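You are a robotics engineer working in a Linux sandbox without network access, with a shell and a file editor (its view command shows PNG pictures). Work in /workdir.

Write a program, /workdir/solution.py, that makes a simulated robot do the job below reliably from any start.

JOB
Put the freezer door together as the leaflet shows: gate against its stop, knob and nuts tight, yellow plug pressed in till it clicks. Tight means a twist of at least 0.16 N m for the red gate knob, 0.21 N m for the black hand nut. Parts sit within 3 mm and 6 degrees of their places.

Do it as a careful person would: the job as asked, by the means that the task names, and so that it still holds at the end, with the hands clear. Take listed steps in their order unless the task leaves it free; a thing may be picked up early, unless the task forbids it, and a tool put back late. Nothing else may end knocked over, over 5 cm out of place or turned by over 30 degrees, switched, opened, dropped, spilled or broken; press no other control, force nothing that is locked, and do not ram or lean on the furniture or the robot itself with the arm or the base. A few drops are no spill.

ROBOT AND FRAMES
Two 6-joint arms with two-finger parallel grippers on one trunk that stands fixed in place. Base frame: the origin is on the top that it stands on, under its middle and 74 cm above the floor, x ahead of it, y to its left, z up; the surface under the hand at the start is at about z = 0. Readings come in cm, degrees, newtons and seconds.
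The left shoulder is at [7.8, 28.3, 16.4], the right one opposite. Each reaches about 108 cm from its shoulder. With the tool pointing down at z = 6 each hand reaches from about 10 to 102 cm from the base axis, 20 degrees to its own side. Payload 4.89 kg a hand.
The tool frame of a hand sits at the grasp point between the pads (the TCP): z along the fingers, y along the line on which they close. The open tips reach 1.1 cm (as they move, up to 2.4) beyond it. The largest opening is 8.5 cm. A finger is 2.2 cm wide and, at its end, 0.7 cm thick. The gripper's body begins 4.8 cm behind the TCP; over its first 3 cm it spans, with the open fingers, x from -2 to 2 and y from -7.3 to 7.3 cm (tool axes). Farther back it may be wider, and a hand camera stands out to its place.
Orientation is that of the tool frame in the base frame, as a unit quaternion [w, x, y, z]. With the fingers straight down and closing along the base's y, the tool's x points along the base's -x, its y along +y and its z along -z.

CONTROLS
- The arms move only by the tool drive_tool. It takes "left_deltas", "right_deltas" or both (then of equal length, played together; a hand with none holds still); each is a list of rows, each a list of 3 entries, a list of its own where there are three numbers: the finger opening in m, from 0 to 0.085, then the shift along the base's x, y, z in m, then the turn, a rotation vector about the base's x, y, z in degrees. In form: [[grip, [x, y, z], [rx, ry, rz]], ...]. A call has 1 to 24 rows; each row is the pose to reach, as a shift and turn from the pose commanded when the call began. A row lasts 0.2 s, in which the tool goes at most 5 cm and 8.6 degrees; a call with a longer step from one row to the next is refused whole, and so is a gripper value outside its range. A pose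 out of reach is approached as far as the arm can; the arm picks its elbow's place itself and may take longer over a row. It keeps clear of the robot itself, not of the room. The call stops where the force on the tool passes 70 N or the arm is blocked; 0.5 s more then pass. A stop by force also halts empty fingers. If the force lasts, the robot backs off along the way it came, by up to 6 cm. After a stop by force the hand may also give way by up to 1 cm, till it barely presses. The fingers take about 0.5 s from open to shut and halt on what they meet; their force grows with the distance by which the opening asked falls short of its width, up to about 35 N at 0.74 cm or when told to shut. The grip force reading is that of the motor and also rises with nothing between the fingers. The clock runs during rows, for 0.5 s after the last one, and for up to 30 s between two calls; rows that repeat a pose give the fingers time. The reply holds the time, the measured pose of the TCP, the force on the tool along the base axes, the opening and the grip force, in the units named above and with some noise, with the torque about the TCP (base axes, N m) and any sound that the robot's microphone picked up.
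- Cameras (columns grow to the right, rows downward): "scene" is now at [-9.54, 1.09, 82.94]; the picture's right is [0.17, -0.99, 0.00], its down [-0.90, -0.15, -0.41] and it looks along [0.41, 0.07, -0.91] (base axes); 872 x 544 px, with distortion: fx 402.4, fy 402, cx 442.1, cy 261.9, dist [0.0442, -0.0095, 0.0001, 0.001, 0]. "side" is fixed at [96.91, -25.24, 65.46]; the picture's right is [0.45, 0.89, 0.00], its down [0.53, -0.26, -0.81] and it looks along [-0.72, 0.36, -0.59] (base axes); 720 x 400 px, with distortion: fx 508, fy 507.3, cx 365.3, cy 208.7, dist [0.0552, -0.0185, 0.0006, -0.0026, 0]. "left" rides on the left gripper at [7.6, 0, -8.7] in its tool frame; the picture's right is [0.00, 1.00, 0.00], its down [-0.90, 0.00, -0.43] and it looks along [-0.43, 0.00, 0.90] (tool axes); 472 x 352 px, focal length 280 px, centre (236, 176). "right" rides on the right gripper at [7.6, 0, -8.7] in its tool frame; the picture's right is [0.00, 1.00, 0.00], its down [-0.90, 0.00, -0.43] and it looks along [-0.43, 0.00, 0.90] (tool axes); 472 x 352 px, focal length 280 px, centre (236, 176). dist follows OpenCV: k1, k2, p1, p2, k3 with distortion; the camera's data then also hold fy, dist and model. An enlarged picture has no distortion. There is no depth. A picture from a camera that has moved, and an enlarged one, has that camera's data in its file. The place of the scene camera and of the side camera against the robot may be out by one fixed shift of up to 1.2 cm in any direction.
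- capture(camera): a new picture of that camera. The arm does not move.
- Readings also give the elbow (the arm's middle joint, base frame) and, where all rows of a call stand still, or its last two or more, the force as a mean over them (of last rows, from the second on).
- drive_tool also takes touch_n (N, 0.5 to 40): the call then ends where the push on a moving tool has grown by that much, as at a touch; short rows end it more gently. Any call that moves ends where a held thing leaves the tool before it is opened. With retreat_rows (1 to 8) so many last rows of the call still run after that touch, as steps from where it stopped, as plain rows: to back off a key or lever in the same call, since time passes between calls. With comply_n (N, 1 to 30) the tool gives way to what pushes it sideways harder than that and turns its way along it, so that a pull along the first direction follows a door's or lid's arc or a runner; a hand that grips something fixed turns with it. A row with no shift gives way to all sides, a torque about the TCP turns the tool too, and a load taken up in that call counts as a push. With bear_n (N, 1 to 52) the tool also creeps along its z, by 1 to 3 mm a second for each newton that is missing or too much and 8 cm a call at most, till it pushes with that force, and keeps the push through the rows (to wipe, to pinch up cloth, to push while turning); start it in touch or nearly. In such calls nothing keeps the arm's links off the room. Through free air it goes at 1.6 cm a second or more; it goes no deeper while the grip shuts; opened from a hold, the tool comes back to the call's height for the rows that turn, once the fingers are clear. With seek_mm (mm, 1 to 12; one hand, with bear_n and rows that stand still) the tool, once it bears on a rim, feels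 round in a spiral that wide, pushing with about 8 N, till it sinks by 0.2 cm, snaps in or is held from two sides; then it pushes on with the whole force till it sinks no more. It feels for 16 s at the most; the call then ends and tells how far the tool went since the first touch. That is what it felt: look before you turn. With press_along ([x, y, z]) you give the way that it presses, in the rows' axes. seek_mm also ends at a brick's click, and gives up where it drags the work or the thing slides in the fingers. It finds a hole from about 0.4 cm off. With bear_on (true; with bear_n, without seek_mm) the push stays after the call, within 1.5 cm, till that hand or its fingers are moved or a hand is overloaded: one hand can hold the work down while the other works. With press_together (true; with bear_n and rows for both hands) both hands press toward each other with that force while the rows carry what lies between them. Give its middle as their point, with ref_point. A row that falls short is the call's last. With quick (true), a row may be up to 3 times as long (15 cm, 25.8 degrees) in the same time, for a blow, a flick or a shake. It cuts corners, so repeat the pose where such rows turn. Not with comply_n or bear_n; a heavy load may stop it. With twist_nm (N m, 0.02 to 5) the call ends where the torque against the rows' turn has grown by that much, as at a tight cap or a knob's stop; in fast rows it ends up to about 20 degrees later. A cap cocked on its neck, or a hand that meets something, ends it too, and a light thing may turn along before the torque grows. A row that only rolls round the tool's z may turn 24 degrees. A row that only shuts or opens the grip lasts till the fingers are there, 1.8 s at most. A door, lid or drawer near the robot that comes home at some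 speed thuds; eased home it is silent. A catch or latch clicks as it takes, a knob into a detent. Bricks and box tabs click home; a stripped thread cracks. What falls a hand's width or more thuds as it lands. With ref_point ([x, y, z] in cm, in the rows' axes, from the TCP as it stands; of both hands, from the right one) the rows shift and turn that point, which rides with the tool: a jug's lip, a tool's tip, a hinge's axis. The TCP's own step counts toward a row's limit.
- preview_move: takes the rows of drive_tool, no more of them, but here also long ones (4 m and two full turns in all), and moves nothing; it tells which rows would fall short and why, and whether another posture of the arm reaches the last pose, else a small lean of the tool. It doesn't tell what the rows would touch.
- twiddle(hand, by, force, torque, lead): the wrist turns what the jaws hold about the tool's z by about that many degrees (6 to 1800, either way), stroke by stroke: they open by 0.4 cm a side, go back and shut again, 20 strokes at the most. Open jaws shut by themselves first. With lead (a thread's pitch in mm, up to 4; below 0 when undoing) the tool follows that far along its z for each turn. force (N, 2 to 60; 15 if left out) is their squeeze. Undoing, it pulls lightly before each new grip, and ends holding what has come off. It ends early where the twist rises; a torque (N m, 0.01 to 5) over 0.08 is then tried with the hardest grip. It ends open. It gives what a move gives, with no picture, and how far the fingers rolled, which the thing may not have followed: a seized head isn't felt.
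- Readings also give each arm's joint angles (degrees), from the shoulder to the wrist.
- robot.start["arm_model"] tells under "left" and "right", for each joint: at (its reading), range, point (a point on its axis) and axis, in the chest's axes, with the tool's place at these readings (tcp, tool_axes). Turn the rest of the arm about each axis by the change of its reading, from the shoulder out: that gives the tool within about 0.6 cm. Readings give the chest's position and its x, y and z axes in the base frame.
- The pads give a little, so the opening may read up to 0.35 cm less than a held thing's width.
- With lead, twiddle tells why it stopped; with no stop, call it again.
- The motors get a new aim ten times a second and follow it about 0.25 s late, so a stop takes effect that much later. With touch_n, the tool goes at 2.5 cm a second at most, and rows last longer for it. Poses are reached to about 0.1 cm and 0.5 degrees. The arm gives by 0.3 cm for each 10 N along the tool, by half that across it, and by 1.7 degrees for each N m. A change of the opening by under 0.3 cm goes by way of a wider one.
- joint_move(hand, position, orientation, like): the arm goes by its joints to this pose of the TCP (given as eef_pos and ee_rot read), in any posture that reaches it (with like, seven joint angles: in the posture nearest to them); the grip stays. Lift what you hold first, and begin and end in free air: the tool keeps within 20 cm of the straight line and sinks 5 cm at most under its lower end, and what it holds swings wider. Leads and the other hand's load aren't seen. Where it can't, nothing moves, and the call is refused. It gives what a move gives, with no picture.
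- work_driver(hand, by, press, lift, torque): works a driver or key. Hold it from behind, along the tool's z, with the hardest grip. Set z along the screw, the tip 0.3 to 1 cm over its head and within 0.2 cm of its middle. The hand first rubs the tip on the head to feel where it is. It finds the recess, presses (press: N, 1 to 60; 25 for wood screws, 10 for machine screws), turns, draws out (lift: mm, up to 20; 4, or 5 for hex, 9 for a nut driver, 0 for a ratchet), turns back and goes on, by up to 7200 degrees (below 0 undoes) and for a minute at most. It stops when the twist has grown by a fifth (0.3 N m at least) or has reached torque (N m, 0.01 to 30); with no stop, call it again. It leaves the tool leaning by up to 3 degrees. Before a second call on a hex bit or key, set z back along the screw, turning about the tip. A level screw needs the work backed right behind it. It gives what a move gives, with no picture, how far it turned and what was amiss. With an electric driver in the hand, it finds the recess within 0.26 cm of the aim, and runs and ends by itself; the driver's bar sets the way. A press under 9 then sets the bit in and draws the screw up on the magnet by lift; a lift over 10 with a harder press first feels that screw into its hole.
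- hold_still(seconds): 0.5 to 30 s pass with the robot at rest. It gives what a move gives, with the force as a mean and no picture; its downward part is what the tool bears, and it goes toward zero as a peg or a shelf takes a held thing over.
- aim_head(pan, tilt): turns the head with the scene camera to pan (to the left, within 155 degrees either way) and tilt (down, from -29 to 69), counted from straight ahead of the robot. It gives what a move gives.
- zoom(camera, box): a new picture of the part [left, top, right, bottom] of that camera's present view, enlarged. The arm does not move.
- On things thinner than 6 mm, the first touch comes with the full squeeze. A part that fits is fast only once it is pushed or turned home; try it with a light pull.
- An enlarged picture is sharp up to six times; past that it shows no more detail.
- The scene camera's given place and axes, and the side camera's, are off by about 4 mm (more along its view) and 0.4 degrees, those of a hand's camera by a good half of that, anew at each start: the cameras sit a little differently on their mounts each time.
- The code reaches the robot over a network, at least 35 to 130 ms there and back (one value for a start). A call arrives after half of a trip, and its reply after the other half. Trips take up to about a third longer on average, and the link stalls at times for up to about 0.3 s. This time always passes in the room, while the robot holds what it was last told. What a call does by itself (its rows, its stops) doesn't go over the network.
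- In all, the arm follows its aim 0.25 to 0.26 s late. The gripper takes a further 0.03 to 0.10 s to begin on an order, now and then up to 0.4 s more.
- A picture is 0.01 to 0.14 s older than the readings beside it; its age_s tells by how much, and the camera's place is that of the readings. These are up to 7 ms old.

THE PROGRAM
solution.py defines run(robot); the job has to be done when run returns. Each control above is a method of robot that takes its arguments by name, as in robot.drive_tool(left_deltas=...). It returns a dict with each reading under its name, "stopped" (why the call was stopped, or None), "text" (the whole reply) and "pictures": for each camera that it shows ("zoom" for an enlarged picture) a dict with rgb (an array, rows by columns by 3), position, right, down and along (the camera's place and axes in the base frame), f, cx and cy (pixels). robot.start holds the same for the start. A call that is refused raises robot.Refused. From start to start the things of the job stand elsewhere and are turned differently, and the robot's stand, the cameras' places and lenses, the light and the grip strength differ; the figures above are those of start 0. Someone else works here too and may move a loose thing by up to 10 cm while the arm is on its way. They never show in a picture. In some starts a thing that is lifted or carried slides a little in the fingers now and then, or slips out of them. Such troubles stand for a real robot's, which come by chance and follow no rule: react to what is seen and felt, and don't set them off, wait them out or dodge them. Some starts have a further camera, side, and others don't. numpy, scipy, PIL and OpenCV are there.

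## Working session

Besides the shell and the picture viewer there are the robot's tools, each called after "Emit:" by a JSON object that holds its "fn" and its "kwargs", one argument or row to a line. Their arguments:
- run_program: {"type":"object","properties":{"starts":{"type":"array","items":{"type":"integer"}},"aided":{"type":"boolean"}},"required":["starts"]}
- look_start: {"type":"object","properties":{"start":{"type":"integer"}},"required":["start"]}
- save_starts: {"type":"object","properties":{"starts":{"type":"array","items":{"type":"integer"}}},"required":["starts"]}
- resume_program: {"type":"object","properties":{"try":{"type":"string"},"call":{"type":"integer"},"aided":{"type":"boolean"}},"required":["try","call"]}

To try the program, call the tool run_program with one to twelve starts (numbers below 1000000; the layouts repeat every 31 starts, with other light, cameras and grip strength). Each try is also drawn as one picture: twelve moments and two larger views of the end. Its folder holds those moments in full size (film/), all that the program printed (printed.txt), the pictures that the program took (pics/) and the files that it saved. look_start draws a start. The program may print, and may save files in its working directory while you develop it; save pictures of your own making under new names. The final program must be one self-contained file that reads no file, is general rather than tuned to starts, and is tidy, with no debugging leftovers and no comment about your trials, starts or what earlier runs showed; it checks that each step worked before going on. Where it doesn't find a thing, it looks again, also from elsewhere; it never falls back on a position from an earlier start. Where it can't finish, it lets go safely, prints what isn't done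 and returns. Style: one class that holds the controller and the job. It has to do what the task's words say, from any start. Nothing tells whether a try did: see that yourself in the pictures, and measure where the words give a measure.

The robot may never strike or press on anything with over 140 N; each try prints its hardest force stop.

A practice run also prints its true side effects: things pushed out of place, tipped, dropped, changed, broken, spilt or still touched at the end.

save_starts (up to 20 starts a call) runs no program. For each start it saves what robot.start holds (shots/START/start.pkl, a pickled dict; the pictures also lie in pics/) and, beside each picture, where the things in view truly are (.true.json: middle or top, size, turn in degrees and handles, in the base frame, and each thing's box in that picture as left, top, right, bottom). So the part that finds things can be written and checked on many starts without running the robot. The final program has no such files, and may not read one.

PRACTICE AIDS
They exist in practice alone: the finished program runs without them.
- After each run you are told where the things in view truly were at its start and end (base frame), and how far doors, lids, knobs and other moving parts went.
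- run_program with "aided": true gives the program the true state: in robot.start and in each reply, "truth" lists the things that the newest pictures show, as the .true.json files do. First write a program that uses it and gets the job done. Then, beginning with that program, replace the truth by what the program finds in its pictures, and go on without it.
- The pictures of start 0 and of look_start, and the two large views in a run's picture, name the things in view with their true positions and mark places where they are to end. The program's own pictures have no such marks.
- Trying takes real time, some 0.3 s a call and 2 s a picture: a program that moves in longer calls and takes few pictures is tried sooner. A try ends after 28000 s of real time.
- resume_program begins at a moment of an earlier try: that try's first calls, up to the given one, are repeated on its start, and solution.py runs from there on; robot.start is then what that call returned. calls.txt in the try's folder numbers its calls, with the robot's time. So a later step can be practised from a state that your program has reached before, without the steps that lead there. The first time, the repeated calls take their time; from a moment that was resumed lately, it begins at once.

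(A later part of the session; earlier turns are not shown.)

```bash
cd /workdir; cat src/30_look* src/35_find*
```

```text
    # ------------------------------------------------------------------ taking pictures

    def zoom(self, camera, box):
        return self.call("zoom", camera=camera, box=[float(edge) for edge in box])["pictures"]["zoom"]

    def mosaic(self, camera, count):
        """A camera's whole view, put together from enlarged pictures, so many to a side."""
        plain = self.robot.start["pictures"][camera]
        size, centre = np.array(plain["rgb"].shape[1::-1]), np.array([plain["cx"], plain["cy"]])
        canvas = np.zeros((*(count * size[::-1]), 3), np.uint8)
        picture = new_picture(canvas, None, count * plain["f"], count * centre - 0.5)
        picture.blocked[:] = 255
        for corner in product(range(count), repeat=2):
            low = np.array(corner) * size * 0.96 / count
            tile = self.zoom(camera, [*low, *(low + (0.04 + 0.96 / count) * size)])
            scale = picture.f / tile["f"]
            warp = np.c_[scale * np.eye(2), picture.centre - scale * optical_centre(tile)]
            covered = cv2.warpAffine(np.full(tile["rgb"].shape[:2], 255, np.uint8), warp, tuple(count * size)) == 255
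            picture.rgb[covered] = cv2.warpAffine(tile["rgb"], warp, tuple(count * size))[covered]
            picture.blocked[covered] = 0
            picture.pose = camera_pose(tile)
        return picture

    def scene_picture(self):
        """The scene camera's enlarged view, with the camera's place corrected."""
        picture = self.mosaic("scene", 3)
        picture.pose = self.scene_shift @ picture.pose
        return self.hide_robot(picture)

    def first_picture(self):
        """The scene camera's picture from the start, freed of its distortion."""
        shot = self.robot.start["pictures"]["scene"]
        f, centre = shot["f"], optical_centre(shot)
        lens, ideal = (np.r_[np.c_[np.diag([f, fy]), centre], [UP]] for fy in (shot.get("fy", f), f))
        pixels = cv2.initUndistortRectifyMap(lens, np.array(shot.get("dist", np.zeros(5))), None, ideal,
                                             shot["rgb"].shape[1::-1], cv2.CV_32FC2)[0]
        picture = new_picture(sample(shot["rgb"], pixels), camera_pose(shot), f, centre)
        picture.blocked = sample(picture.blocked, pixels, 255)
        return self.hide_robot(picture)

    def hide_robot(self, picture, own=None):
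        """Blocks the robot in a picture, of whose own hand only the fingers can show."""
        for hand in HANDS:
            arm = self.spheres(hand, self.present(hand))[0]
            cover_spheres(picture, joined(arm, ("shoulder", "upper arm") if hand == own else None)[0])
        mast = mast_spheres(self.state["head pan, tilt"][0])[0]
        cover_spheres(picture, mast[mast[:, 2] < 40.0])
        picture.mat = mat_tone(picture)
        return picture

    def hide_fingers(self, picture, hand):
        """Gives a hand's picture its pose, and blocks the fingers in it."""
        tool = self.pose(hand)
        picture.pose = tool @ self.mounts[hand]
        for box, side in product(hand_boxes(self.width(hand))[:4], (1.0, -1.0)):
            cover(picture, place(tool, np.array(list(product(*box.T))) * [1.0, side, 1.0]))
        picture.mat = mat_tone(picture)
        return picture

    def hand_picture(self, hand, middle=None, radius=None):
        """A picture by a hand's camera, enlarged to what lies within a radius of a point."""
        plain = self.robot.start["pictures"][hand]
        size = np.array(plain["rgb"].shape[1::-1])
        half, centre = size / 2, size / 2
        if middle is not None:
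            seen = place(inv(self.pose(hand) @ self.mounts[hand]), middle)
            half = half * np.clip(radius * plain["f"] / seen[2] / half[1], 0.3, 1.0)
            centre = np.clip([plain["cx"], plain["cy"]] + plain["f"] * seen[:2] / seen[2], half, size - half)
        shot = self.zoom(hand, [*(centre - half), *(centre + half)])
        return self.hide_fingers(new_picture(shot["rgb"], None, shot["f"], optical_centre(shot)), hand)

    def overview(self):
        """The scene picture with both arms out of the way."""
        for hand in HANDS:
            self.park(hand)
        return self.scene_picture()

    def look_round(self, hand):
        """Pictures of the plate from four sides."""
        over = postures_of(hand, frame(self.plate[:3, 3] + 17.0 * UP, tool_axes(0.0))[None])[0]
        views = []
        for roll, rise in ((-120.0, 0.0), (-40.0, 8.0), (40.0, 0.0), (120.0, 8.0)):
            posture = over + [0.0, 0.0, rise, roll - over[3], 0.0, 0.0]
            if len(self.making_way(hand, posture[None])):
                self.travel(hand, tool_poses(hand, posture[None])[0], opening=None if self.load else 8.5)
                views.append(self.hide_robot(self.hand_picture(hand), hand))
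        if len(views) < 3:
            raise RuntimeError(f"the {hand} hand can't look at the plate")
        return views

    def sweep(self):
        """Takes the hands over the bench, and yields a picture from each place."""
        for hand, (x, y) in product(HANDS, ((10.0, 18.0), (38.0, 18.0), (38.0, 48.0), (16.0, 60.0))):
            tools = [frame([x, y * SIDE[hand], 26.0] - 11.0 * about_z(yaw)[:, 0], tool_axes(yaw))
                     for yaw in sorted(AROUND, key=lambda yaw: abs(wrap(yaw - 120.0 * SIDE[hand])))]
            unfolded = np.array(tools)[postures_of(hand, np.array(tools))[:, 1] > 17.0]
            for tool in islice((tool for tool in unfolded if self.usable(hand, tool)), 1):
                with suppress(RuntimeError):
                    self.travel(hand, tool, opening=8.5)
                    yield self.hide_robot(self.hide_fingers(self.mosaic(hand, 2), hand), hand)

    # ------------------------------------------------------------------ finding things

    def missing(self, kind):
        """How many parts of a kind are not accounted for."""
        known = self.loose + self.fitted + ([] if self.load is None else [self.load])
        return sum(step.kind == kind for step in STEPS) - sum(part.kind == kind for part in known)

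    def bench_view(self, picture, sought=None):
        """The picture without the leaflet and without all else that is known, but for one part."""
        picture = without(picture, [Record(kind="leaflet", pose=self.leaflet)], 1.5)
        return without(picture, self.others(sought), 0.3)

    def bench_corners(self):
        return np.array([-7.0, self.ends[0] + 1.0]), np.array([60.0, self.ends[1] - 1.0])

    def tilts(self, kind):
        """The ways in which a part may lie on the bench."""
        return PARTS[kind].tilts if self.upset else (0.0,)

    def note(self, guesses, least):
        """Takes the best of these guesses for parts that are missing. One that has come to nothing counts for less."""
        def repeats(guess, parts):
            return sum(part.kind == guess.kind and norm(middle_of(guess) - middle_of(part)) < 1.3 for part in parts)

        def worth(guess):
            return guess.score - 0.15 * repeats(guess, self.mistaken)

        for guess in sorted(guesses, key=worth, reverse=True):
            if worth(guess) > least and self.missing(guess.kind) and not repeats(guess, self.door() + self.loose):
                self.trace("noted", guess)
                self.loose.insert(0, guess)

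    def forget(self, part):
        self.loose = [other for other in self.loose if other is not part]

    def collect(self, picture, kinds, least=0.45):
        """Notes the missing parts of these kinds that a picture shows on the bench."""
        for kind in kinds:
            if self.missing(kind):
                self.note(candidates(self.bench_view(picture), kind, *self.bench_corners(), self.tilts(kind)), least)

    def search_plate(self, step):
        """Looks for a step's part close by the plate, and gives guesses at how it may lie on it."""
        views = self.look_round(self.near_hand())
        for view in views:
            self.collect(view, [step.kind], 0.55)
        if not self.missing(step.kind):
            return []
        showing = [part for part in self.door()[1:] if part.kind != "seal"]
        views = [without_edges(view, showing) for view in views]
        return on_plate(views, step.kind, self.plate, step.seat, points_of(self.door()))

    def near_hand(self):
        return HANDS[int(self.plate[1, 3] < 0.0)]

    def search(self, kinds, step=None):
        """Looks for missing parts from the head, then on the plate if a step's part has gone astray, then all round."""
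        scene = self.overview()
        self.collect(scene, kinds)
        strays = self.search_plate(step) if self.upset and self.missing(step.kind) else []
        self.note(strays, 0.5)
        pictures = self.sweep()
        while any(map(self.missing, kinds)) and (picture := next(pictures, None)) is not None:
            self.collect(picture, kinds)
        self.note(strays, 0.35)
        self.collect(scene, kinds, 0.2)

    def find_plate(self, scene):
        """Finds the plate in the scene picture, or else with the head turned. Gives the picture and the pose."""
        pan, tilt = self.state["head pan, tilt"]
        for turn in (0.0, 20.0, -20.0):
            if turn:
                self.call("aim_head", pan=pan + turn, tilt=tilt)
                scene = self.scene_picture()
            view = without(scene, [Record(kind="leaflet", pose=self.leaflet)], 1.5)
            plates = candidates(view, "plate", *self.bench_corners())
            if plates and plates[0].score > 0.2:
                return scene, plates[0].pose
        raise RuntimeError("the plate is not in sight")

    def survey(self):
        """Finds the leaflet, the bench's ends, the plate and the parts."""
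        scene = self.overview()
        self.ends = bench_ends(scene)
        self.leaflet = find_leaflet([self.first, scene])
        scene, seen = self.find_plate(scene)
        self.plate = seen
        for hand in HANDS:
            self.calibrate(hand)
        self.scene_shift = frame((self.plate - seen)[:3, 3])
        scene.pose = self.scene_shift @ scene.pose
        self.collect(scene, SEARCH_ORDER)
        if any(map(self.missing, SEARCH_ORDER)):
            self.search(SEARCH_ORDER)

    # ------------------------------------------------------------------ measuring

    def calibrate(self, hand):
        """Measures the plate, and with it how the hand's camera sits."""
        views = self.look_round(hand)
        turns = turned_about(self.plate, "plate", about_z(np.arange(-6.0, 7.0, 2.0)))
        guess = match(views[1:2], "plate", turns, 3.0, 50)
        measured = fit(views, "plate", guess.pose, LEVEL, (0.9, 0.5, 0.25, 0.12, 0.07), MOUNT_DOUBT)
        self.trace("calib", measured)
        if measured.agree < 0.65:
            raise RuntimeError("the plate doesn't look as it should")
        self.plate, self.mounts[hand] = measured.pose, self.mounts[hand] @ measured.mount

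    def look_at(self, hand, part):
        """Measures a loose part from above, or finds it nearby if it has been moved. Tells whether it was seen."""
        middle = middle_of(part)
        for radius, reach in ((SHAPES[part.kind].radius + 4.0, 9.0), (30.0, 18.0)):
            picture = self.bench_view(self.hand_picture(hand, middle, radius), part)
            fits = [changed(fit([picture], part.kind, guess.pose, LEVEL, (0.15, 0.07)), score=guess.score)
                    for tilt in self.tilts(part.kind)
                    for guess in candidates(picture, part.kind, middle[:2] - reach, middle[:2] + reach, [tilt])[:1]]
            for measured in sorted(fits, key=lambda option: -option.score * (0.5 + option.agree))[:1]:
                self.trace("look", measured, measured, fits)
                if measured.score > 0.38 and measured.agree > 0.55:
                    pose = by_its_hole(picture, measured.pose) if self.upset and part.kind == "knob" else measured.pose
                    part.pose = like(pose, part.kind, part.pose)
                    return True
        return False

    def measure_plate(self, picture):
        """Brings the plate's pose up to date from a hand's picture."""
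        picture = without(picture, self.door()[1:], 0.2)
        measured = fit([picture], "plate", self.plate, LEVEL)
        self.trace("plate", measured)
        if measured.agree < 0.55:
            turns = turned_about(self.plate, "plate", about_z(np.arange(-30.0, 31.0, 3.0)))
            measured = fit([picture], "plate", match([picture], "plate", turns, 11.0, 40).pose, LEVEL)
            self.trace("plate", measured)
        if measured.agree < 0.55:
            raise RuntimeError("the plate is not where it was")
        self.plate = measured.pose

    def measure_load(self, picture):
        """Brings up to date how the part lies in the fingers, along which it can slide."""
        picture = changed(picture, pose=self.mounts[self.load.hand])
        starts = frame(np.outer([0.0, 0.3, -0.3, 0.6, -0.6, 0.9], UP)) @ self.load.grip
        fits = [fit([picture], self.load.kind, start, SLIDING, (0.2, 0.1, 0.06)) for start in starts]
        slid = max(fits, key=lambda option: option.agree - 0.1 * distance(option.pose, self.load.grip))
        self.trace("load", slid)
        if distance(slid.pose, self.load.grip) > 0.15:
            self.load.grip = slid.pose

    def measure_seated(self, step, views):
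        """How a part lies against its seat, or None if it isn't there. One view tells only where it stands."""
        seat, loose = self.plate @ step.seat, float(len(views) > 1)
        turns = seat @ frame(axes=about_z(np.arange(0.0, 60.0, 12.0 if step.kind == "nut" else 60.0)))
        rough = match(views, step.kind, turns, 0.7, int(max(SHAPES[step.kind].radius / 0.09, 16)), 0.5 * loose)
        lean = loose * (1.5 if step.twist else 4.0)
        measured = fit(views, step.kind, rough.pose, (0.3, 0.3, 0.3 * loose, lean, lean, 3.0), (0.15, 0.1, 0.07))
        self.trace("seated", step, changed(measured, score=rough.score), len(views))
        found = rough.score > 0.36 and measured.agree > 0.35
        return inv(seat) @ like(measured.pose, step.kind, seat) if found else None
```

```bash
cd /workdir; cat src/40_handle* src/50_finish* src/60_job* src/90_run*
```

```text
    # ------------------------------------------------------------------ picking and placing

    def held(self):
        """The part in the hand."""
        return Record(kind=self.load.kind, pose=self.pose(self.load.hand) @ self.load.grip)

    def fetch(self, step):
        """Takes the step's part in a grip that can seat it."""
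        for _ in range(10):
            if self.missing(step.kind):
                self.search([step.kind], step)
            part = next((part for part in self.loose if part.kind == step.kind), None)
            if part is None:
                self.mistaken = []
                raise RuntimeError(f"the {step.kind} is not in sight")
            way = self.plan(step, part)
            if way is None:
                self.balked = []
                self.doubt(part)
                continue
            self.travel(way.hand, self.above(way.tool), [way.tool], way.hold.opening)
            if part.on_mat and not self.look_at(way.hand, part):
                self.doubt(part)
            elif self.aim(way, part):
                self.pick(way, part)
                if way.direct:
                    return
                self.set_down(step)
        raise RuntimeError(f"the {step.kind} could not be picked up")

    def doubt(self, part):
        """Drops what was taken for a part, so that the next search looks elsewhere."""
        self.trace("doubt", part.kind, part.pose[:3, 3])
        self.forget(part)
        self.mistaken.append(part)

    def aim(self, way, part):
        """Sets a way of gripping to where the part now lies. Tells whether the hand can go down on it from here."""
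        fresh, here = take(part, way.hold, way.lean), self.pose(way.hand)
        if fresh is None or distance(self.above(fresh.tool), here) > 2.5 or angle_between(fresh.tool, here) > 12.0:
            return False
        points = self.obstacles(but=part)
        room = min(hand_gap(way.tool, way.hold.opening, points) - 0.1, 0.0)
        same_grip = angle_between(fresh.grip, way.grip) <= 12.0
        way.tool, way.grip = fresh.tool, fresh.grip
        postures = postures_of(way.hand, np.array([way.tool, self.above(way.tool)]))
        return (same_grip and hand_gap(way.tool, way.hold.opening, points) > room
                and self.clearance(way.hand, postures, self.present(OTHER[way.hand])).min() > -0.3)

    def take_hold(self, way, part):
        """Goes down on a part and shuts the fingers. Tells whether they have met it."""
        hand, tool = way.hand, way.tool
        cloud = place(part.pose, SHAPES[part.kind].cloud)
        over = raised(tool, cloud[:, 2].max() - cloud[:, 2].min() + 0.7)
        self.move(hand, self.above(tool))
        if not self.in_reach(hand, tool[None]):
            self.balk(hand, tool, f"the {hand} hand can't get down to the {part.kind}")
        self.home_in(hand, over)
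        if self.move(hand, tool, stride=0.4, hold=1, touch_n=5.0):
            if part.on_mat or distance(self.pose(hand), tool) > 0.7:
                self.upset = True
                return False
            self.shift(hand, 0.1 * UP)
        self.grip(hand, 0.0)
        slack = 0.3 if part.on_mat and tilt_of(part.pose) < 10.0 else 0.55
        return abs(self.width(hand) - way.hold.width) < min(slack, 0.5 * way.hold.width)

    def pick(self, way, part):
        """Grips a part, measures how it lies in the fingers, and lifts it."""
        hand = way.hand
        if not self.take_hold(way, part):
            if not part.on_mat:
                self.doubt(part)
            self.balk(hand, way.tool, f"the fingers did not close on the {part.kind}")
        way.grip = frame((inv(self.pose(hand)) @ way.tool)[:3, 3] * [1.0, 0.0, 1.0]) @ way.grip
        way.width, way.tries, self.load = self.width(hand), 0, way
        self.forget(part)
        picture = self.hand_picture(hand)
        gripped = fit([picture], part.kind, self.held().pose, (0.15, 0.15, 0, 0, 0, 0), (0.3, 0.15, 0.07))
        self.trace("gripped", gripped)
        way.grip = inv(self.pose(hand)) @ gripped.pose
        if not part.on_mat and self.shift(hand, 1.5 * UP, stride=0.3, touch_n=10.0):
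            self.stay(hand)
            self.doubt(part)
            self.load = None
            raise RuntimeError(f"what was taken for the {part.kind} does not come up")
        if self.move(hand, self.above(way.tool), stride=2.5):
            raise RuntimeError(f"the {part.kind} did not come up")

    def let_go(self, hand):
        """Opens the fingers just enough, and goes straight up."""
        if self.carries(hand):
            self.load = None
        start = self.pose(hand)
        self.grip(hand, max(self.width(hand) + RELEASE, self.opening[hand]))
        self.shift(hand, 2.0 * UP, stride=0.7)
        self.move(hand, self.above(start), hold=1)

    def set_down(self, step=None):
        """Stands the held part on the bench, if possible where it can be taken again for this step."""
        load = self.load
        pose = None if step is None else self.stopover(step, load)
        pose = next(self.stopovers(load), None) if pose is None else pose
        if pose is None:
            self.balked = []
            raise RuntimeError(f"there is no room to set the {load.kind} down")
        tool = pose @ inv(load.grip)
        self.travel(load.hand, self.above(tool), [tool])
        if not self.in_reach(load.hand, tool[None]):
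            self.balk(load.hand, tool, f"the {load.hand} hand can't get down to the bench")
        self.move(load.hand, raised(tool, 2.0))
        self.move(load.hand, raised(tool, -1.0), stride=0.2, touch_n=3.0)
        self.stay(load.hand)
        self.loose.insert(0, upright(load.kind, pose))
        self.let_go(load.hand)

    # ------------------------------------------------------------------ seating

    def line_up(self, step):
        """Brings the part over its seat. Gives the tool's pose for seating it, from a fresh look at both."""
        hand = self.load.hand
        for _ in range(3):
            tool = self.seating(step, self.load, -0.9)
            if tool is None:
                self.load.tries = 2
                raise RuntimeError(f"the {step.kind} can't be seated in this grip")
            seat = inv(self.plate) @ tool @ self.load.grip
            self.travel(hand, self.above(tool), [tool])
            picture = self.hand_picture(hand)
            self.measure_load(picture)
            if place(self.load.grip, SHAPES[step.kind].cloud)[:, 2].min() > tip_reach(self.load.width) - 0.3:
                self.load.tries = 2
                raise RuntimeError(f"the {step.kind} is about to slip out")
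            picture = without(picture, [self.held()], 0.3)
            self.measure_plate(picture)
            aim = self.plate @ frame(self.play(step, picture)) @ seat @ inv(self.load.grip)
            if distance(aim, tool) < 1.5 and angle_between(aim, tool) < 4.0:
                if not self.in_reach(hand, aim[None]):
                    self.balk(hand, aim, f"the {hand} hand can't get down to the {step.kind}'s seat")
                return aim
        raise RuntimeError(f"the {step.kind} could not be lined up")

    def play(self, step, picture):
        """How far from its seat a part is to go down: short of the gate's stop, or onto a loose part as that stands."""
        if not step.stacked:
            return np.array([0.0, step.short, 0.0])
        base = STEPS[len(self.fitted) - 1]
        offset = self.measure_seated(base, [picture])
        if not within(offset, 0.6):
            if not within(self.measure_seated(base, self.look_round(self.load.hand)), 0.6):
                self.fitted.pop()
                self.upset = True
            raise RuntimeError(f"the {base.kind} is not where it was put")
        return (base.seat @ offset @ inv(base.seat) @ step.seat - step.seat)[:3, 3] * [1.0, 1.0, 0.0]

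    def touch(self, step, tool):
        """Lowers the part from just over its seat's rim till it bears. Gives its height then."""
        self.home_in(self.load.hand, raised(tool, step.entry - step.release + 0.8), stride=0.5, touch_n=6.0)
        self.move(self.load.hand, raised(tool, -0.7), stride=0.1 if step.stacked else 0.2, touch_n=3.5)
        self.trace("touched", step)
        return self.held().pose[2, 3]

    def peck(self, step, tool):
        """Finds a hole by light touches, where feeling round would drag or tip what the part goes onto."""
        hand = self.load.hand
        rim = step.entry
        if step.kind == "knob":
            rim = self.touch(step, frame(0.5 * tool[:3, 1]) @ tool)
            self.shift(hand, 0.8 * UP, stride=0.4)
        spots = np.array(list(product(np.linspace(-0.4, 0.4, 41), np.linspace(-0.4, 0.4, 41), [0.0])))
        belief = np.exp(-norm(spots, axis=1) / 0.09)
        for _ in range(20):
            likeliest = gaussian_filter(belief.reshape(41, 41), 2.5).argmax()
            if self.touch(step, frame(spots[likeliest]) @ tool) < rim - 0.22:
                return True
            tried = (self.pose(hand) - tool)[:3, 3] * [1.0, 1.0, 0.0]
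            belief *= 1.0 - 0.85 * np.exp(-(norm(spots - tried, axis=1) / 0.09) ** 2)
            self.shift(hand, 0.8 * UP, stride=0.4)
        return False

    def feel(self, step, tool):
        """Lowers the part, and feels round for the hole if it stands on a rim."""
        hand = self.load.hand
        if self.touch(step, tool) < step.release + 0.17:
            return True
        reply = self.stay(hand, 3, bear_n=7.0, seek_mm=4.0)
        self.trace("sought", step, reply)
        height = self.held().pose[2, 3]
        self.shift(hand, max(step.release - 0.7 - height, 0.0) * UP)
        return height < step.release + (0.7 * (step.entry - step.release) if "it sank" in reply["text"] else 0.17)

    def seat(self, step):
        """Puts the held part into its seat, and keeps hold of it."""
        self.heard = ""
        tool = self.line_up(step)
        self.load.tries += 1
        self.move(self.load.hand, self.above(tool))
        if not (self.peck if step.stacked else self.feel)(step, tool):
            raise RuntimeError(f"the {step.kind} does not go in")
        self.stay(self.load.hand)

    def take_again(self, step):
        """Grips a part that has been left in its seat. Gives the hand."""
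        part = Record(kind=step.kind, on_mat=False, pose=self.plate @ raised(step.seat, step.release - step.seat[2, 3]))
        way = next(self.grasps(part, PARTS[step.kind].holds, least=-0.9), None)
        if way is None:
            self.balked = []
            raise RuntimeError(f"there is no way to take hold of the {step.kind}")
        self.travel(way.hand, self.above(way.tool), [way.tool], way.hold.opening)
        if not self.take_hold(way, part):
            self.entered, self.upset = False, True
            raise RuntimeError(f"the {step.kind} is no longer in its seat")
        return way.hand

    # ------------------------------------------------------------------ pushing, screwing and pressing home

    def push_gate(self, hand):
        """Slides the gate, held by its block or by its knob, against the stop."""
        for force in (5.0, 8.0):
            if not self.shift(hand, -1.0 * self.plate[:3, 1], stride=0.1, touch_n=force):
                raise RuntimeError("the gate did not meet its stop")
            self.trace("pushed", hand)
            if (inv(self.plate) @ self.pose(hand))[1, 3] < GATE_Y + KNOB_Y + 0.15:
                return

    def twist(self, hand):
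        return self.state[hand + "_moment"][2]

    def roll(self, hand, angle, sink=0.0, **options):
        """Sets the fingers, then sinks a little and rolls the tool, clockwise from above, which tightens."""
        here, steps = self.pose(hand), np.linspace(0.0, angle, int(abs(angle) / 23.0) + 2)
        return self.follow(hand, np.array([here, *(raised(here, -sink) @ frame(axes=about_z(steps)))]), **options)

    def roll_range(self, hand, tool):
        """The rolls between which the hand can turn about this pose, after the other arm has made way."""
        posture, rolls = postures_of(hand, tool[None])[0], np.arange(-150.0, 151.0, 10.0)
        postures = posture + np.outer(rolls - posture[3], [0, 0, 0, 1, 0, 0])
        rests = self.making_way(hand, postures[self.clearance(hand, postures) > 0.0])
        if len(rests) and np.abs(rests[0] - self.present(OTHER[hand])).max() > 0.1:
            self.drive(OTHER[hand], rests[:4])
        clear = self.clearance(hand, postures, self.present(OTHER[hand])) > 0.0
        stretch = np.cumsum(~clear)
        rolls = rolls[clear & (stretch == stretch[np.argmin(np.abs(rolls - posture[3]) + 999.0 * ~clear)])]
        if len(rolls) < 5:
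            raise RuntimeError("there is no room to turn the hand")
        return rolls.min(), rolls.max()

    def screw(self, step, hand):
        """Runs a knob or nut down its thread, stroke by stroke with a light grip, and tightens it."""
        hold = PARTS[step.kind].holds[0]
        self.load = None
        self.grip(hand, hold.width + 0.9)
        position = take(Record(kind=step.kind, pose=self.plate @ step.seat), hold).tool[:3, 3] + 0.1 * UP
        low, high = self.roll_range(hand, frame(position, tool_axes(yaw_of(self.pose(hand)))))
        turned = 0.0
        while turned < 10 * 360.0:
            self.opening[hand] = hold.width + 0.9
            self.roll(hand, self.present(hand)[3] - high)
            self.move(hand, frame(position, tool_axes(yaw_of(self.pose(hand)))), hold=1)
            self.opening[hand] = hold.width - 0.45
            stopped = self.roll(hand, high - low, 0.1, twist_nm=0.12)
            turned += high - self.present(hand)[3]
            self.trace("stroke", turned)
            twist = self.tighten(step, hand, hold, low) if stopped else 0.0
            if twist > step.twist + 0.04:
                print(f"The {step.name} is tightened to {twist:.2f} N m.")
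                return
        raise RuntimeError(f"the {step.kind} does not take the thread")

    def tighten(self, step, hand, hold, low):
        """Turns on by small steps with the hardest grip. Gives the highest twist that was read twice running."""
        self.opening[hand] = hold.width + 0.9
        self.roll(hand, min(self.present(hand)[3] - low - 80.0, 0.0))
        idle = np.mean([self.stay(hand, 3)[hand + "_moment"][2] for _ in range(2)])
        self.grip(hand, 0.0)
        twists = [0.0]
        while len(twists) < 40 and min(twists[-2:]) < step.twist + 0.09:
            self.roll(hand, 2.0 if twists[-1] < step.twist + 0.09 else 0.5, hold=2)
            twists.append(self.twist(hand) - idle)
        self.trace("twists", twists)
        return np.minimum(twists[1:], twists[:-1]).max()

    def press_plug(self, hand):
        """Presses on the plug till it clicks, unless it has done so on going in."""
        for force in (15.0, 30.0):
            if "snap" not in self.heard:
                self.stay(hand, 6, bear_n=force)
        if "snap" not in self.heard:
            raise RuntimeError("the plug did not click")
        print("The plug has clicked home.")

    # ------------------------------------------------------------------ the job

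    def inspect(self, step, hand):
        """Checks by a picture, or in doubt by several, that a part sits in its place."""
        picture = self.hand_picture(hand)
        self.measure_plate(without(picture, [Record(kind=step.kind, pose=self.plate @ step.seat)], 0.2))
        self.trace("inspect", step, picture)
        slides = step.kind in ("gate", "knob")
        short = 0.2 if slides and not self.repeated else 0.35
        offset = self.measure_seated(step, [picture])
        if within(offset, 0.26) and offset[1, 3] < 0.75 * short:
            return
        offset = self.measure_seated(step, self.look_round(hand))
        if not (within(offset, 0.35) and offset[1, 3] < short):
            self.entered = bool(step.twist) or "snap" in self.heard or (slides and within(offset, 0.8))
            self.upset = self.repeated = True
            raise RuntimeError(f"the {step.name} does not sit in its place")

    def assemble(self, step):
        """Does one step, from wherever an earlier try at it has left off."""
        if self.entered:
            hand = self.take_again(step)
        else:
            if self.load is not None and (self.load.kind != step.kind or not self.load.direct or self.load.tries >= 2):
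                self.set_down(next(other for other in STEPS if other.kind == self.load.kind))
            if self.load is None:
                self.fetch(step)
            hand = self.load.hand
            self.seat(step)
            self.entered = True
        if step.kind == "knob":
            self.push_gate(hand)
        if step.twist:
            self.screw(step, hand)
        if step.kind in ("gate", "knob"):
            self.push_gate(hand)
        if step.kind == "plug":
            self.press_plug(hand)
        self.let_go(hand)
        self.inspect(step, hand)
        self.fitted.append(Record(kind=step.kind, pose=step.seat))
        self.entered, self.repeated, self.mistaken, self.balked = False, False, [], []

    def review(self):
        """Looks the finished door over, and pushes the gate home once more if it has shifted."""
        views = self.look_round(self.near_hand())
        knob = next(step for step in STEPS if step.kind == "knob")
        offset = self.measure_seated(knob, views)
        if offset is not None and offset[1, 3] > 0.17:
            hand = self.take_again(knob)
            self.push_gate(hand)
            self.let_go(hand)
            views = self.look_round(hand)
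        self.unsure = [step.name for step in STEPS
                       if step.kind in IN_SIGHT and not within(self.measure_seated(step, views), 0.35)]

    def recover(self):
        """Brings the hands up after a setback. A part that has entered its seat is left there."""
        for hand in HANDS:
            with suppress(*SETBACKS):
                self.stay(hand, 3)
            with suppress(*SETBACKS):
                if self.pose(hand)[2, 3] < FREE_HEIGHT + 5.0:
                    if self.entered or not self.carries(hand):
                        self.let_go(hand)
                    else:
                        self.move(hand, self.above(self.pose(hand)), stride=1.5)
        for hand in 2 * HANDS if len(self.balked) > 1 else ():
            with suppress(*SETBACKS):
                self.park(hand)

    def persist(self, action, tries):
        """Repeats an action till it works, and raises its last setback if it never does."""
        for left in reversed(range(tries)):
            try:
                return action()
            except SETBACKS as setback:
                self.trace("TROUBLE", setback)
                print(f"Setback: {setback}.")
                self.recover()
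                if not left:
                    raise

    def stand_down(self):
        """Puts down what is still held, and takes the arms out of the way."""
        with suppress(*SETBACKS):
            self.persist(lambda: self.load and self.set_down(), 4)
        for hand in 2 * HANDS:
            with suppress(*SETBACKS):
                if self.carries(hand):
                    self.shift(hand, -self.pose(hand)[2, 3] * UP, stride=0.4, touch_n=3.0)
                    self.let_go(hand)
                self.park(hand)

    def work(self):
        """Does the whole job, and tells how it has ended."""
        try:
            self.first = self.first_picture()
            self.leaflet = find_leaflet([self.first])
            self.persist(self.survey, 3)
            for _ in range(len(STEPS) + 4):
                if len(self.fitted) < len(STEPS):
                    self.persist(lambda: self.assemble(STEPS[len(self.fitted)]), 10)
            self.persist(self.review, 3)
        except SETBACKS as setback:
            print(f"Stopped: {setback}.")
        self.stand_down()
        if len(self.fitted) < len(STEPS):
            print("Not done:", ", ".join(step.name for step in STEPS[len(self.fitted):]))
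        elif self.unsure:
            print("Not seen in place at the end:", ", ".join(self.unsure))
        else:
            print("The door is assembled.")


def run(robot):
    DoorAssembler(robot).work()
```

```bash
cd /workdir; cat ghost.py; cat sub.py; cat final.sh mk.sh; cat src/06_parts.py
```

```text
from lib import *
W=pickle.load(open('/workdir/walls.pkl','rb'))
class Ghost(DoorAssembler):
    """perfect motion, no physics: tests the planning"""
    def __init__(s,n,seed=None):
        o=offline(n); super().__init__(o.robot); s.leaflet,s.plate,s.loose=o.leaflet,o.plate,o.loose; s.n=n
        s.P={h:DoorAssembler.pose(s,h) for h in HANDS}; s.nrows=0; s.out=[]; s.wall=99
        for k in dict.fromkeys(st.kind for st in STEPS):
            for _ in range(s.missing(k)): s.loose.append(Record(kind=k,pose=frame(s.free_places(k,np.array([30,-30.,0]))[0]),on_mat=True))
        if seed is not None:
            r=np.random.default_rng(seed)
            for p in s.loose:
                for _ in range(30):
                    q=frame([*r.uniform(-7,7,2),0])@turned_about(p.pose,p.kind,about_z(r.uniform(-180,180))); c=q[:2,3]; R=SHAPES[p.kind].radius
                    if all(norm(c-t.pose[:2,3])>R+SHAPES[t.kind].radius+1 for t in s.things() if t is not p) and min(norm(c-[6,42]),norm(c-[6,-42]))>10+R and norm(c)>8+R and c[0]>0 and s.leaflet_gap(np.array([[[*c,2,R]]]))[0]>3 and abs(c[1])<46: p.pose=q; break
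    def pose(s,h): return s.P[h]
    def width(s,h): return s.opening[h]
    def in_reach(s,*a): return True
    def stay(s,*a,**k): pass
    def follow(s,h,poses,hold=0,**k):
        s.P[h]=poses[-1]; s.nrows+=len(poses); w=joined(arm_spheres(h,postures_of(h,poses))[0])[:,5:]
        s.wall=min(s.wall,(W[s.n][1]-w[...,1]-w[...,3]).min(),(w[...,1]-w[...,3]-W[s.n][0]).min())
    def look_at(s,h,p): return True
    def search(s,*a): pass
    def hand_picture(s,*a): return None
    def measure_load(s,p): pass
    def pick(s,way,part):
        s.P[way.hand]=s.above(way.tool); s.load=way; s.forget(part)
        l=way.lean; s.out.append(way.hand[0]+(f'{l:.0f}' if l else ''))
    def go(s):
        e0=''
        for h in HANDS: s.park(h)
        s.ends=W[s.n].copy(); s.out.append(f'{e0}{s.ends}')
        for h in HANDS:
            over=postures_of(h,frame(s.plate[:3,3]+17*UP,tool_axes(0.))[None])[0]; n=0
            for roll,rise in ((-120.,0.),(-40.,8.),(40.,0.),(120.,8.)):
                q=over+[0,0,rise,roll-over[3],0,0]
                if len(s.making_way(h,q[None])): s.travel(h,tool_poses(h,q[None])[0]); n+=1
            if n<4: s.out.append(f'{h} views {n}')
        for st in STEPS:
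            try:
                s.fetch(st); h=s.load.hand; t=s.seating(st,s.load,-.9); s.travel(h,s.above(t),[t])
                if st.twist:
                    s.P[h]=t; s.load=None; lo,hi=s.roll_range(h,t); s.P[h]=s.above(t)
                    if hi-lo<250: s.out.append(f'roll{hi-lo:.0f}')
            except RuntimeError as e:
                P=[p for p in s.loose if p.kind==st.kind]; s.out.append(f'<{st.name} {P[0].pose[:2,3].round() if P else ""}: {e}>')
                if s.load is None and P: s.forget(P[0])
            s.load=None; s.fitted.append(Record(kind=st.kind,pose=st.seat))
        for h in HANDS: s.park(h)
if __name__=='__main__':
    seed=None if sys.argv[1]=='-' else int(sys.argv[1])
    for n in map(int,sys.argv[2:]):
        g=Ghost(n,None if seed is None else seed*100+n); t0=time.time()
        try: g.go()
        except RuntimeError as e: g.out.append(f'FAIL {e}')
        print(n,*g.out,'rows',g.nrows,'wall%.1f'%g.wall,'%.0fs'%(time.time()-t0),flush=True)
def sub(f,*pairs):
    s=open('/workdir/'+f).read()
    for a,b in zip(pairs[::2],pairs[1::2]):
        assert a in s,(f,a); s=s.replace(a,b)
    open('/workdir/'+f,'w').write(s)
#!/bin/bash
# builds the final solution.py: no dev helpers, no traces
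cd /workdir; python3 - <<'PY'
import glob,re,ast
s=''.join(open(f).read() for f in sorted(glob.glob('src/*.py')))
s=s.replace('    def trace(self, *things):\n        pass\n\n','')
s=re.sub(r'^ *self\.trace\(.*\)\n','',s,flags=re.M)
assert 'trace' not in s; ast.parse(s); open('solution.py','w').write(s)
L=s.split('\n')
for i,l in enumerate(L):
    if len(l)>120: print('long',i+1)
    if re.match(r'(def|class|# -{20})',l) and not (L[i-1]==''==L[i-2] and L[i-3]) and not L[i-2].startswith('# ---'): print('blank',i+1,l[:50])
t=ast.parse(s)
for f in ast.walk(t):
    if isinstance(f,ast.FunctionDef):
        S={n.id for n in ast.walk(f) if isinstance(n,ast.Name) and isinstance(n.ctx,ast.Store)}|{a.arg for a in f.args.args}; U={n.id for n in ast.walk(f) if isinstance(n,ast.Name) and isinstance(n.ctx,ast.Load)}
        if S-U-{'_','self'}: print('unused local',f.name,S-U-{'_','self'})
        G={n.name for n in t.body if isinstance(n,ast.FunctionDef)}
        if S&G: print('shadow',f.name,S&G)
U={n.id for n in ast.walk(t) if isinstance(n,ast.Name) and isinstance(n.ctx,ast.Load)}|{n.attr for n in ast.walk(t) if isinstance(n,ast.Attribute) and isinstance(n.ctx,ast.Load)}
print('unused',({n.name for n in ast.walk(t) if isinstance(n,ast.FunctionDef)}|{n.id for a in t.body if isinstance(a,ast.Assign) for n in ast.walk(a) if isinstance(n,ast.Name) and isinstance(n.ctx,ast.Store)}|{a.asname or a.name for a in ast.walk(t) if isinstance(a,ast.alias)}|{k.arg for c in ast.walk(t) if isinstance(c,ast.Call) and getattr(c.func,'id','')=='Record' for k in c.keywords})-U, len(L),'lines')
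PY
#!/bin/bash
# ./mk.sh exp.py : experiment build with dev helpers
cd /workdir; cat src/[0-8]*.py dev.py ${1:-exp.py} > solution.py; python3 -c "import ast;ast.parse(open('solution.py').read())"

# ---------------------------------------------------------------------- parts

def holds_at(spots, angles, width, tip):
    """Ways to grip an upright part: about which points, at which yaws, across what width, with the tips how high."""
    return [Record(spot=np.array(spot, float), yaw=yaw, across=about_z(yaw)[:, 1], width=width, opening=width + 1.4,
                   tip=tip) for spot, yaw in product(spots, angles)]


def by_ends(height):
    """Ways to grip a part that lies on its side by its two ends."""
    return [changed(hold, across=side * UP)
            for hold in holds_at([(0, 0, height / 2)], [0], height, 0.0) for side in (1.0, -1.0)]


def take(part, hold, lean=0.0):
    """The tool's pose for a hold on a part, and the part's pose in the tool's frame once the fingers have shut.

    The fingers close along a level line and turn the part to match. Gives None if they would have to turn it far.
    """
    spot, closing = place(part.pose, hold.spot), part.pose[:3, :3] @ hold.across
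    if abs(closing[2]) > 0.45:
        return None
    level, slant = unit(closing * [1.0, 1.0, 0.0]), np.radians(lean)
    pose = frame(spot, spin(np.degrees(np.cross(closing, level)))) @ frame(-spot) @ part.pose
    axes = tool_axes(np.degrees(np.arctan2(-level[0], level[1])), lean)
    corner = np.array([1.1 * np.sign(lean), 0.0, tip_reach(hold.width)])
    if tilt_of(pose) < 10.0:
        grasp = UP * (corner[2] + (1.1 * abs(np.sin(slant)) + hold.tip - hold.spot[2]) / np.cos(slant))
    else:
        inward = np.array([corner[0], 0.0, min(hold.spot[2] - hold.tip, 1.0)])
        depth = spot[2] - bottom_of(part.kind, part.pose) - 0.2
        grasp = corner - inward * np.clip(depth / -(axes @ inward)[2], 0.2, 1.0)
    tool = frame(spot - axes @ grasp, axes)
    return Record(kind=part.kind, hold=hold, lean=lean, tool=tool, grip=inv(tool) @ pose, skew=abs(closing[2]))


def points_of(things):
    return np.vstack([place(thing.pose, SHAPES[thing.kind].cloud) for thing in things])


def bottom_of(kind, pose):
    return place(pose, SHAPES[kind].cloud)[:, 2].min()


def middle_of(part):
    return place(part.pose, SHAPES[part.kind].middle)


def righted(way):
    """A held part's pose on the bench at the origin, as nearly upright as the grip allows."""
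    lean = way.lean if way.hold.across[2] else lean_of(inv(way.grip))
    part = Record(kind=way.kind, pose=frame(axes=tool_axes(way.hold.yaw, np.clip(lean, *LEAN_RANGE))) @ way.grip)
    return frame(-np.r_[middle_of(part)[:2], bottom_of(part.kind, part.pose)]) @ part.pose


def upright(kind, pose):
    """The part as it stands on the bench when it has been let go in this pose."""
    axes = about_z(yaw_of(pose))
    return Record(kind=kind, on_mat=True,
                  pose=frame((place(pose, SHAPES[kind].middle) - axes @ SHAPES[kind].middle) * [1.0, 1.0, 0.0], axes))


# The doubt about a pose, as three shifts and three turns: of a thing that stands level, of one between the fingers
# (along the tool's axes), and of a hand's camera on its mount.
LEVEL = (2.0, 2.0, 0.0, 0.0, 0.0, 8.0)
SLIDING = (0.02, 0.0, 0.3, 0.0, 0.0, 0.0)
MOUNT_DOUBT = (0.4, 0.4, 0.4, 0.5, 0.5, 0.5)

# The leans of the tool with which a part is tried when an upright hand won't do, and the order of searching.
LEANS = (0.0, 20.0, -20.0, 30.0, 40.0, -35.0, -45.0, -50.0, -55.0)
SEARCH_ORDER = ("seal", "plug", "knob", "nut", "neck", "gate", "bar", "chute", "spring")

# The parts that are the same upside down, and those that can be checked on the finished door.
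REVERSIBLE = ("seal", "spring")
IN_SIGHT = ("knob", "nut", "chute", "plug")

AROUND = np.arange(0.0, 360.0, 30.0)

# tilts: how far a part may have tipped over on the bench; period: the turn after which it looks the same (0 if round);
# turns: those that it may be seated with; holds: the grips that seat it; shifts: grips good only for moving it.
PARTS = {
    "plate": Record(colour="plain", period=360.0),
    "seal": Record(colour="red", tilts=(0, 90), period=0.0, turns=AROUND,
                   holds=[hold for yaw in AROUND
                          for hold in holds_at([about_z(yaw) @ [0, 2.22, 1.4]], [yaw, yaw + 180], 0.9, 0.92)],
                   shifts=holds_at([(0, 0, 1.0)], AROUND, 5.26, 0.4)),
    "gate": Record(colour="plain", tilts=(0,), period=360.0, turns=[0.0],
                   holds=holds_at([(0, KNOB_Y, 1.8)], [90, 270], 3.2, 0.85),
                   shifts=(holds_at([(0, KNOB_Y, 1.8)], [0, 180], 2.2, 0.85)
                           + holds_at([(0, -2.5, 0.4)], [90, 270], 5.8, 0.15))),
    "knob": Record(colour="red", tilts=(0, 90, 160), period=0.0, turns=AROUND,
                   holds=holds_at([(0, 0, 1.45)], AROUND, 2.9, 0.45), shifts=by_ends(2.9)),
    "bar": Record(colour="plain", tilts=(0,), period=180.0, turns=[0.0, 180.0],
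                  holds=holds_at([(0, 0, 0.9)], [0, 180], 2.2, 0.6),
                  shifts=holds_at([(-3.5, 0, 0.8), (3.5, 0, 0.8)], [0, 180], 2.2, 0.25)),
    "spring": Record(colour="plain", tilts=(0, 90), period=0.0, turns=AROUND,
                     holds=holds_at([(0, 0, 1.2)], AROUND, 1.44, 0.45), shifts=by_ends(1.95)),
    "nut": Record(colour="plain", tilts=(0, 37, 90, 180), period=60.0, turns=AROUND,
                  holds=holds_at([(0, 0, 1.2)], AROUND, 3.15, 0.45), shifts=by_ends(1.78)),
    "chute": Record(colour="plain", tilts=(0, 90, -90), period=360.0, turns=[0.0],
                    holds=holds_at([(0, -0.75, 3.6)], [0, 180], 0.3, 2.2),
                    shifts=holds_at([(0, -0.3, 3.2)], [90, 270], 4.8, 1.9) + by_ends(4.97)),
    "neck": Record(colour="plain", tilts=(0, 90, 180), period=0.0, turns=AROUND,
                   holds=holds_at([(0, 0, 3.0)], AROUND, 4.26, 1.6), shifts=by_ends(4.83)),
    "plug": Record(colour="yellow", tilts=(0, 90, 134, 180), period=0.0, turns=AROUND,
                   holds=holds_at([(0, 0, 2.0)], AROUND, 1.78, 1.3), shifts=holds_at([(0, 0, 0.9)], AROUND, 4.8, 0.2)),
}


def fitting(name, kind, seat, entry, release, short=0.0, twist=0.0, stacked=False):
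    """A step of the leaflet.

    seat is where the part's bottom ends in the plate's frame, entry its height at the first touch, and release that at
    which the grip ends. short is how far from its stop it goes in, twist what it must be tightened to in N m, and
    stacked tells that it goes onto the part before it, which is loose.
    """
    return Record(name=name, kind=kind, seat=frame(seat), entry=entry, release=release, short=short, twist=twist,
                  stacked=stacked)


STEPS = [fitting("seal", "seal", (0, PORT_Y, 1.0), 1.7, 1.0),
         fitting("gate", "gate", (0, GATE_Y, 2.6), 3.13, 2.6, short=0.3),
         fitting("knob", "knob", (0, GATE_Y + KNOB_Y, 5.2), 6.2, 5.82, twist=0.16, stacked=True),
         fitting("bar", "bar", (0, PORT_Y, 3.24), 8.0, 4.3),
         fitting("first spring", "spring", (STUD_X, PORT_Y, 4.43), 8.0, 4.43),
         fitting("second spring", "spring", (-STUD_X, PORT_Y, 4.43), 8.0, 4.43),
         fitting("first nut", "nut", (STUD_X, PORT_Y, 6.4), 8.0, 7.17, twist=0.21),
         fitting("second nut", "nut", (-STUD_X, PORT_Y, 6.4), 8.0, 7.17, twist=0.21),
         fitting("chute", "chute", (0, PIN_Y, 1.7), 3.1, 1.7),
         fitting("neck", "neck", (0, FILLER_Y, 1.05), 1.7, 1.05),
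         fitting("plug", "plug", (0, FILLER_Y, 5.21), 5.88, 5.21, stacked=True)]
```

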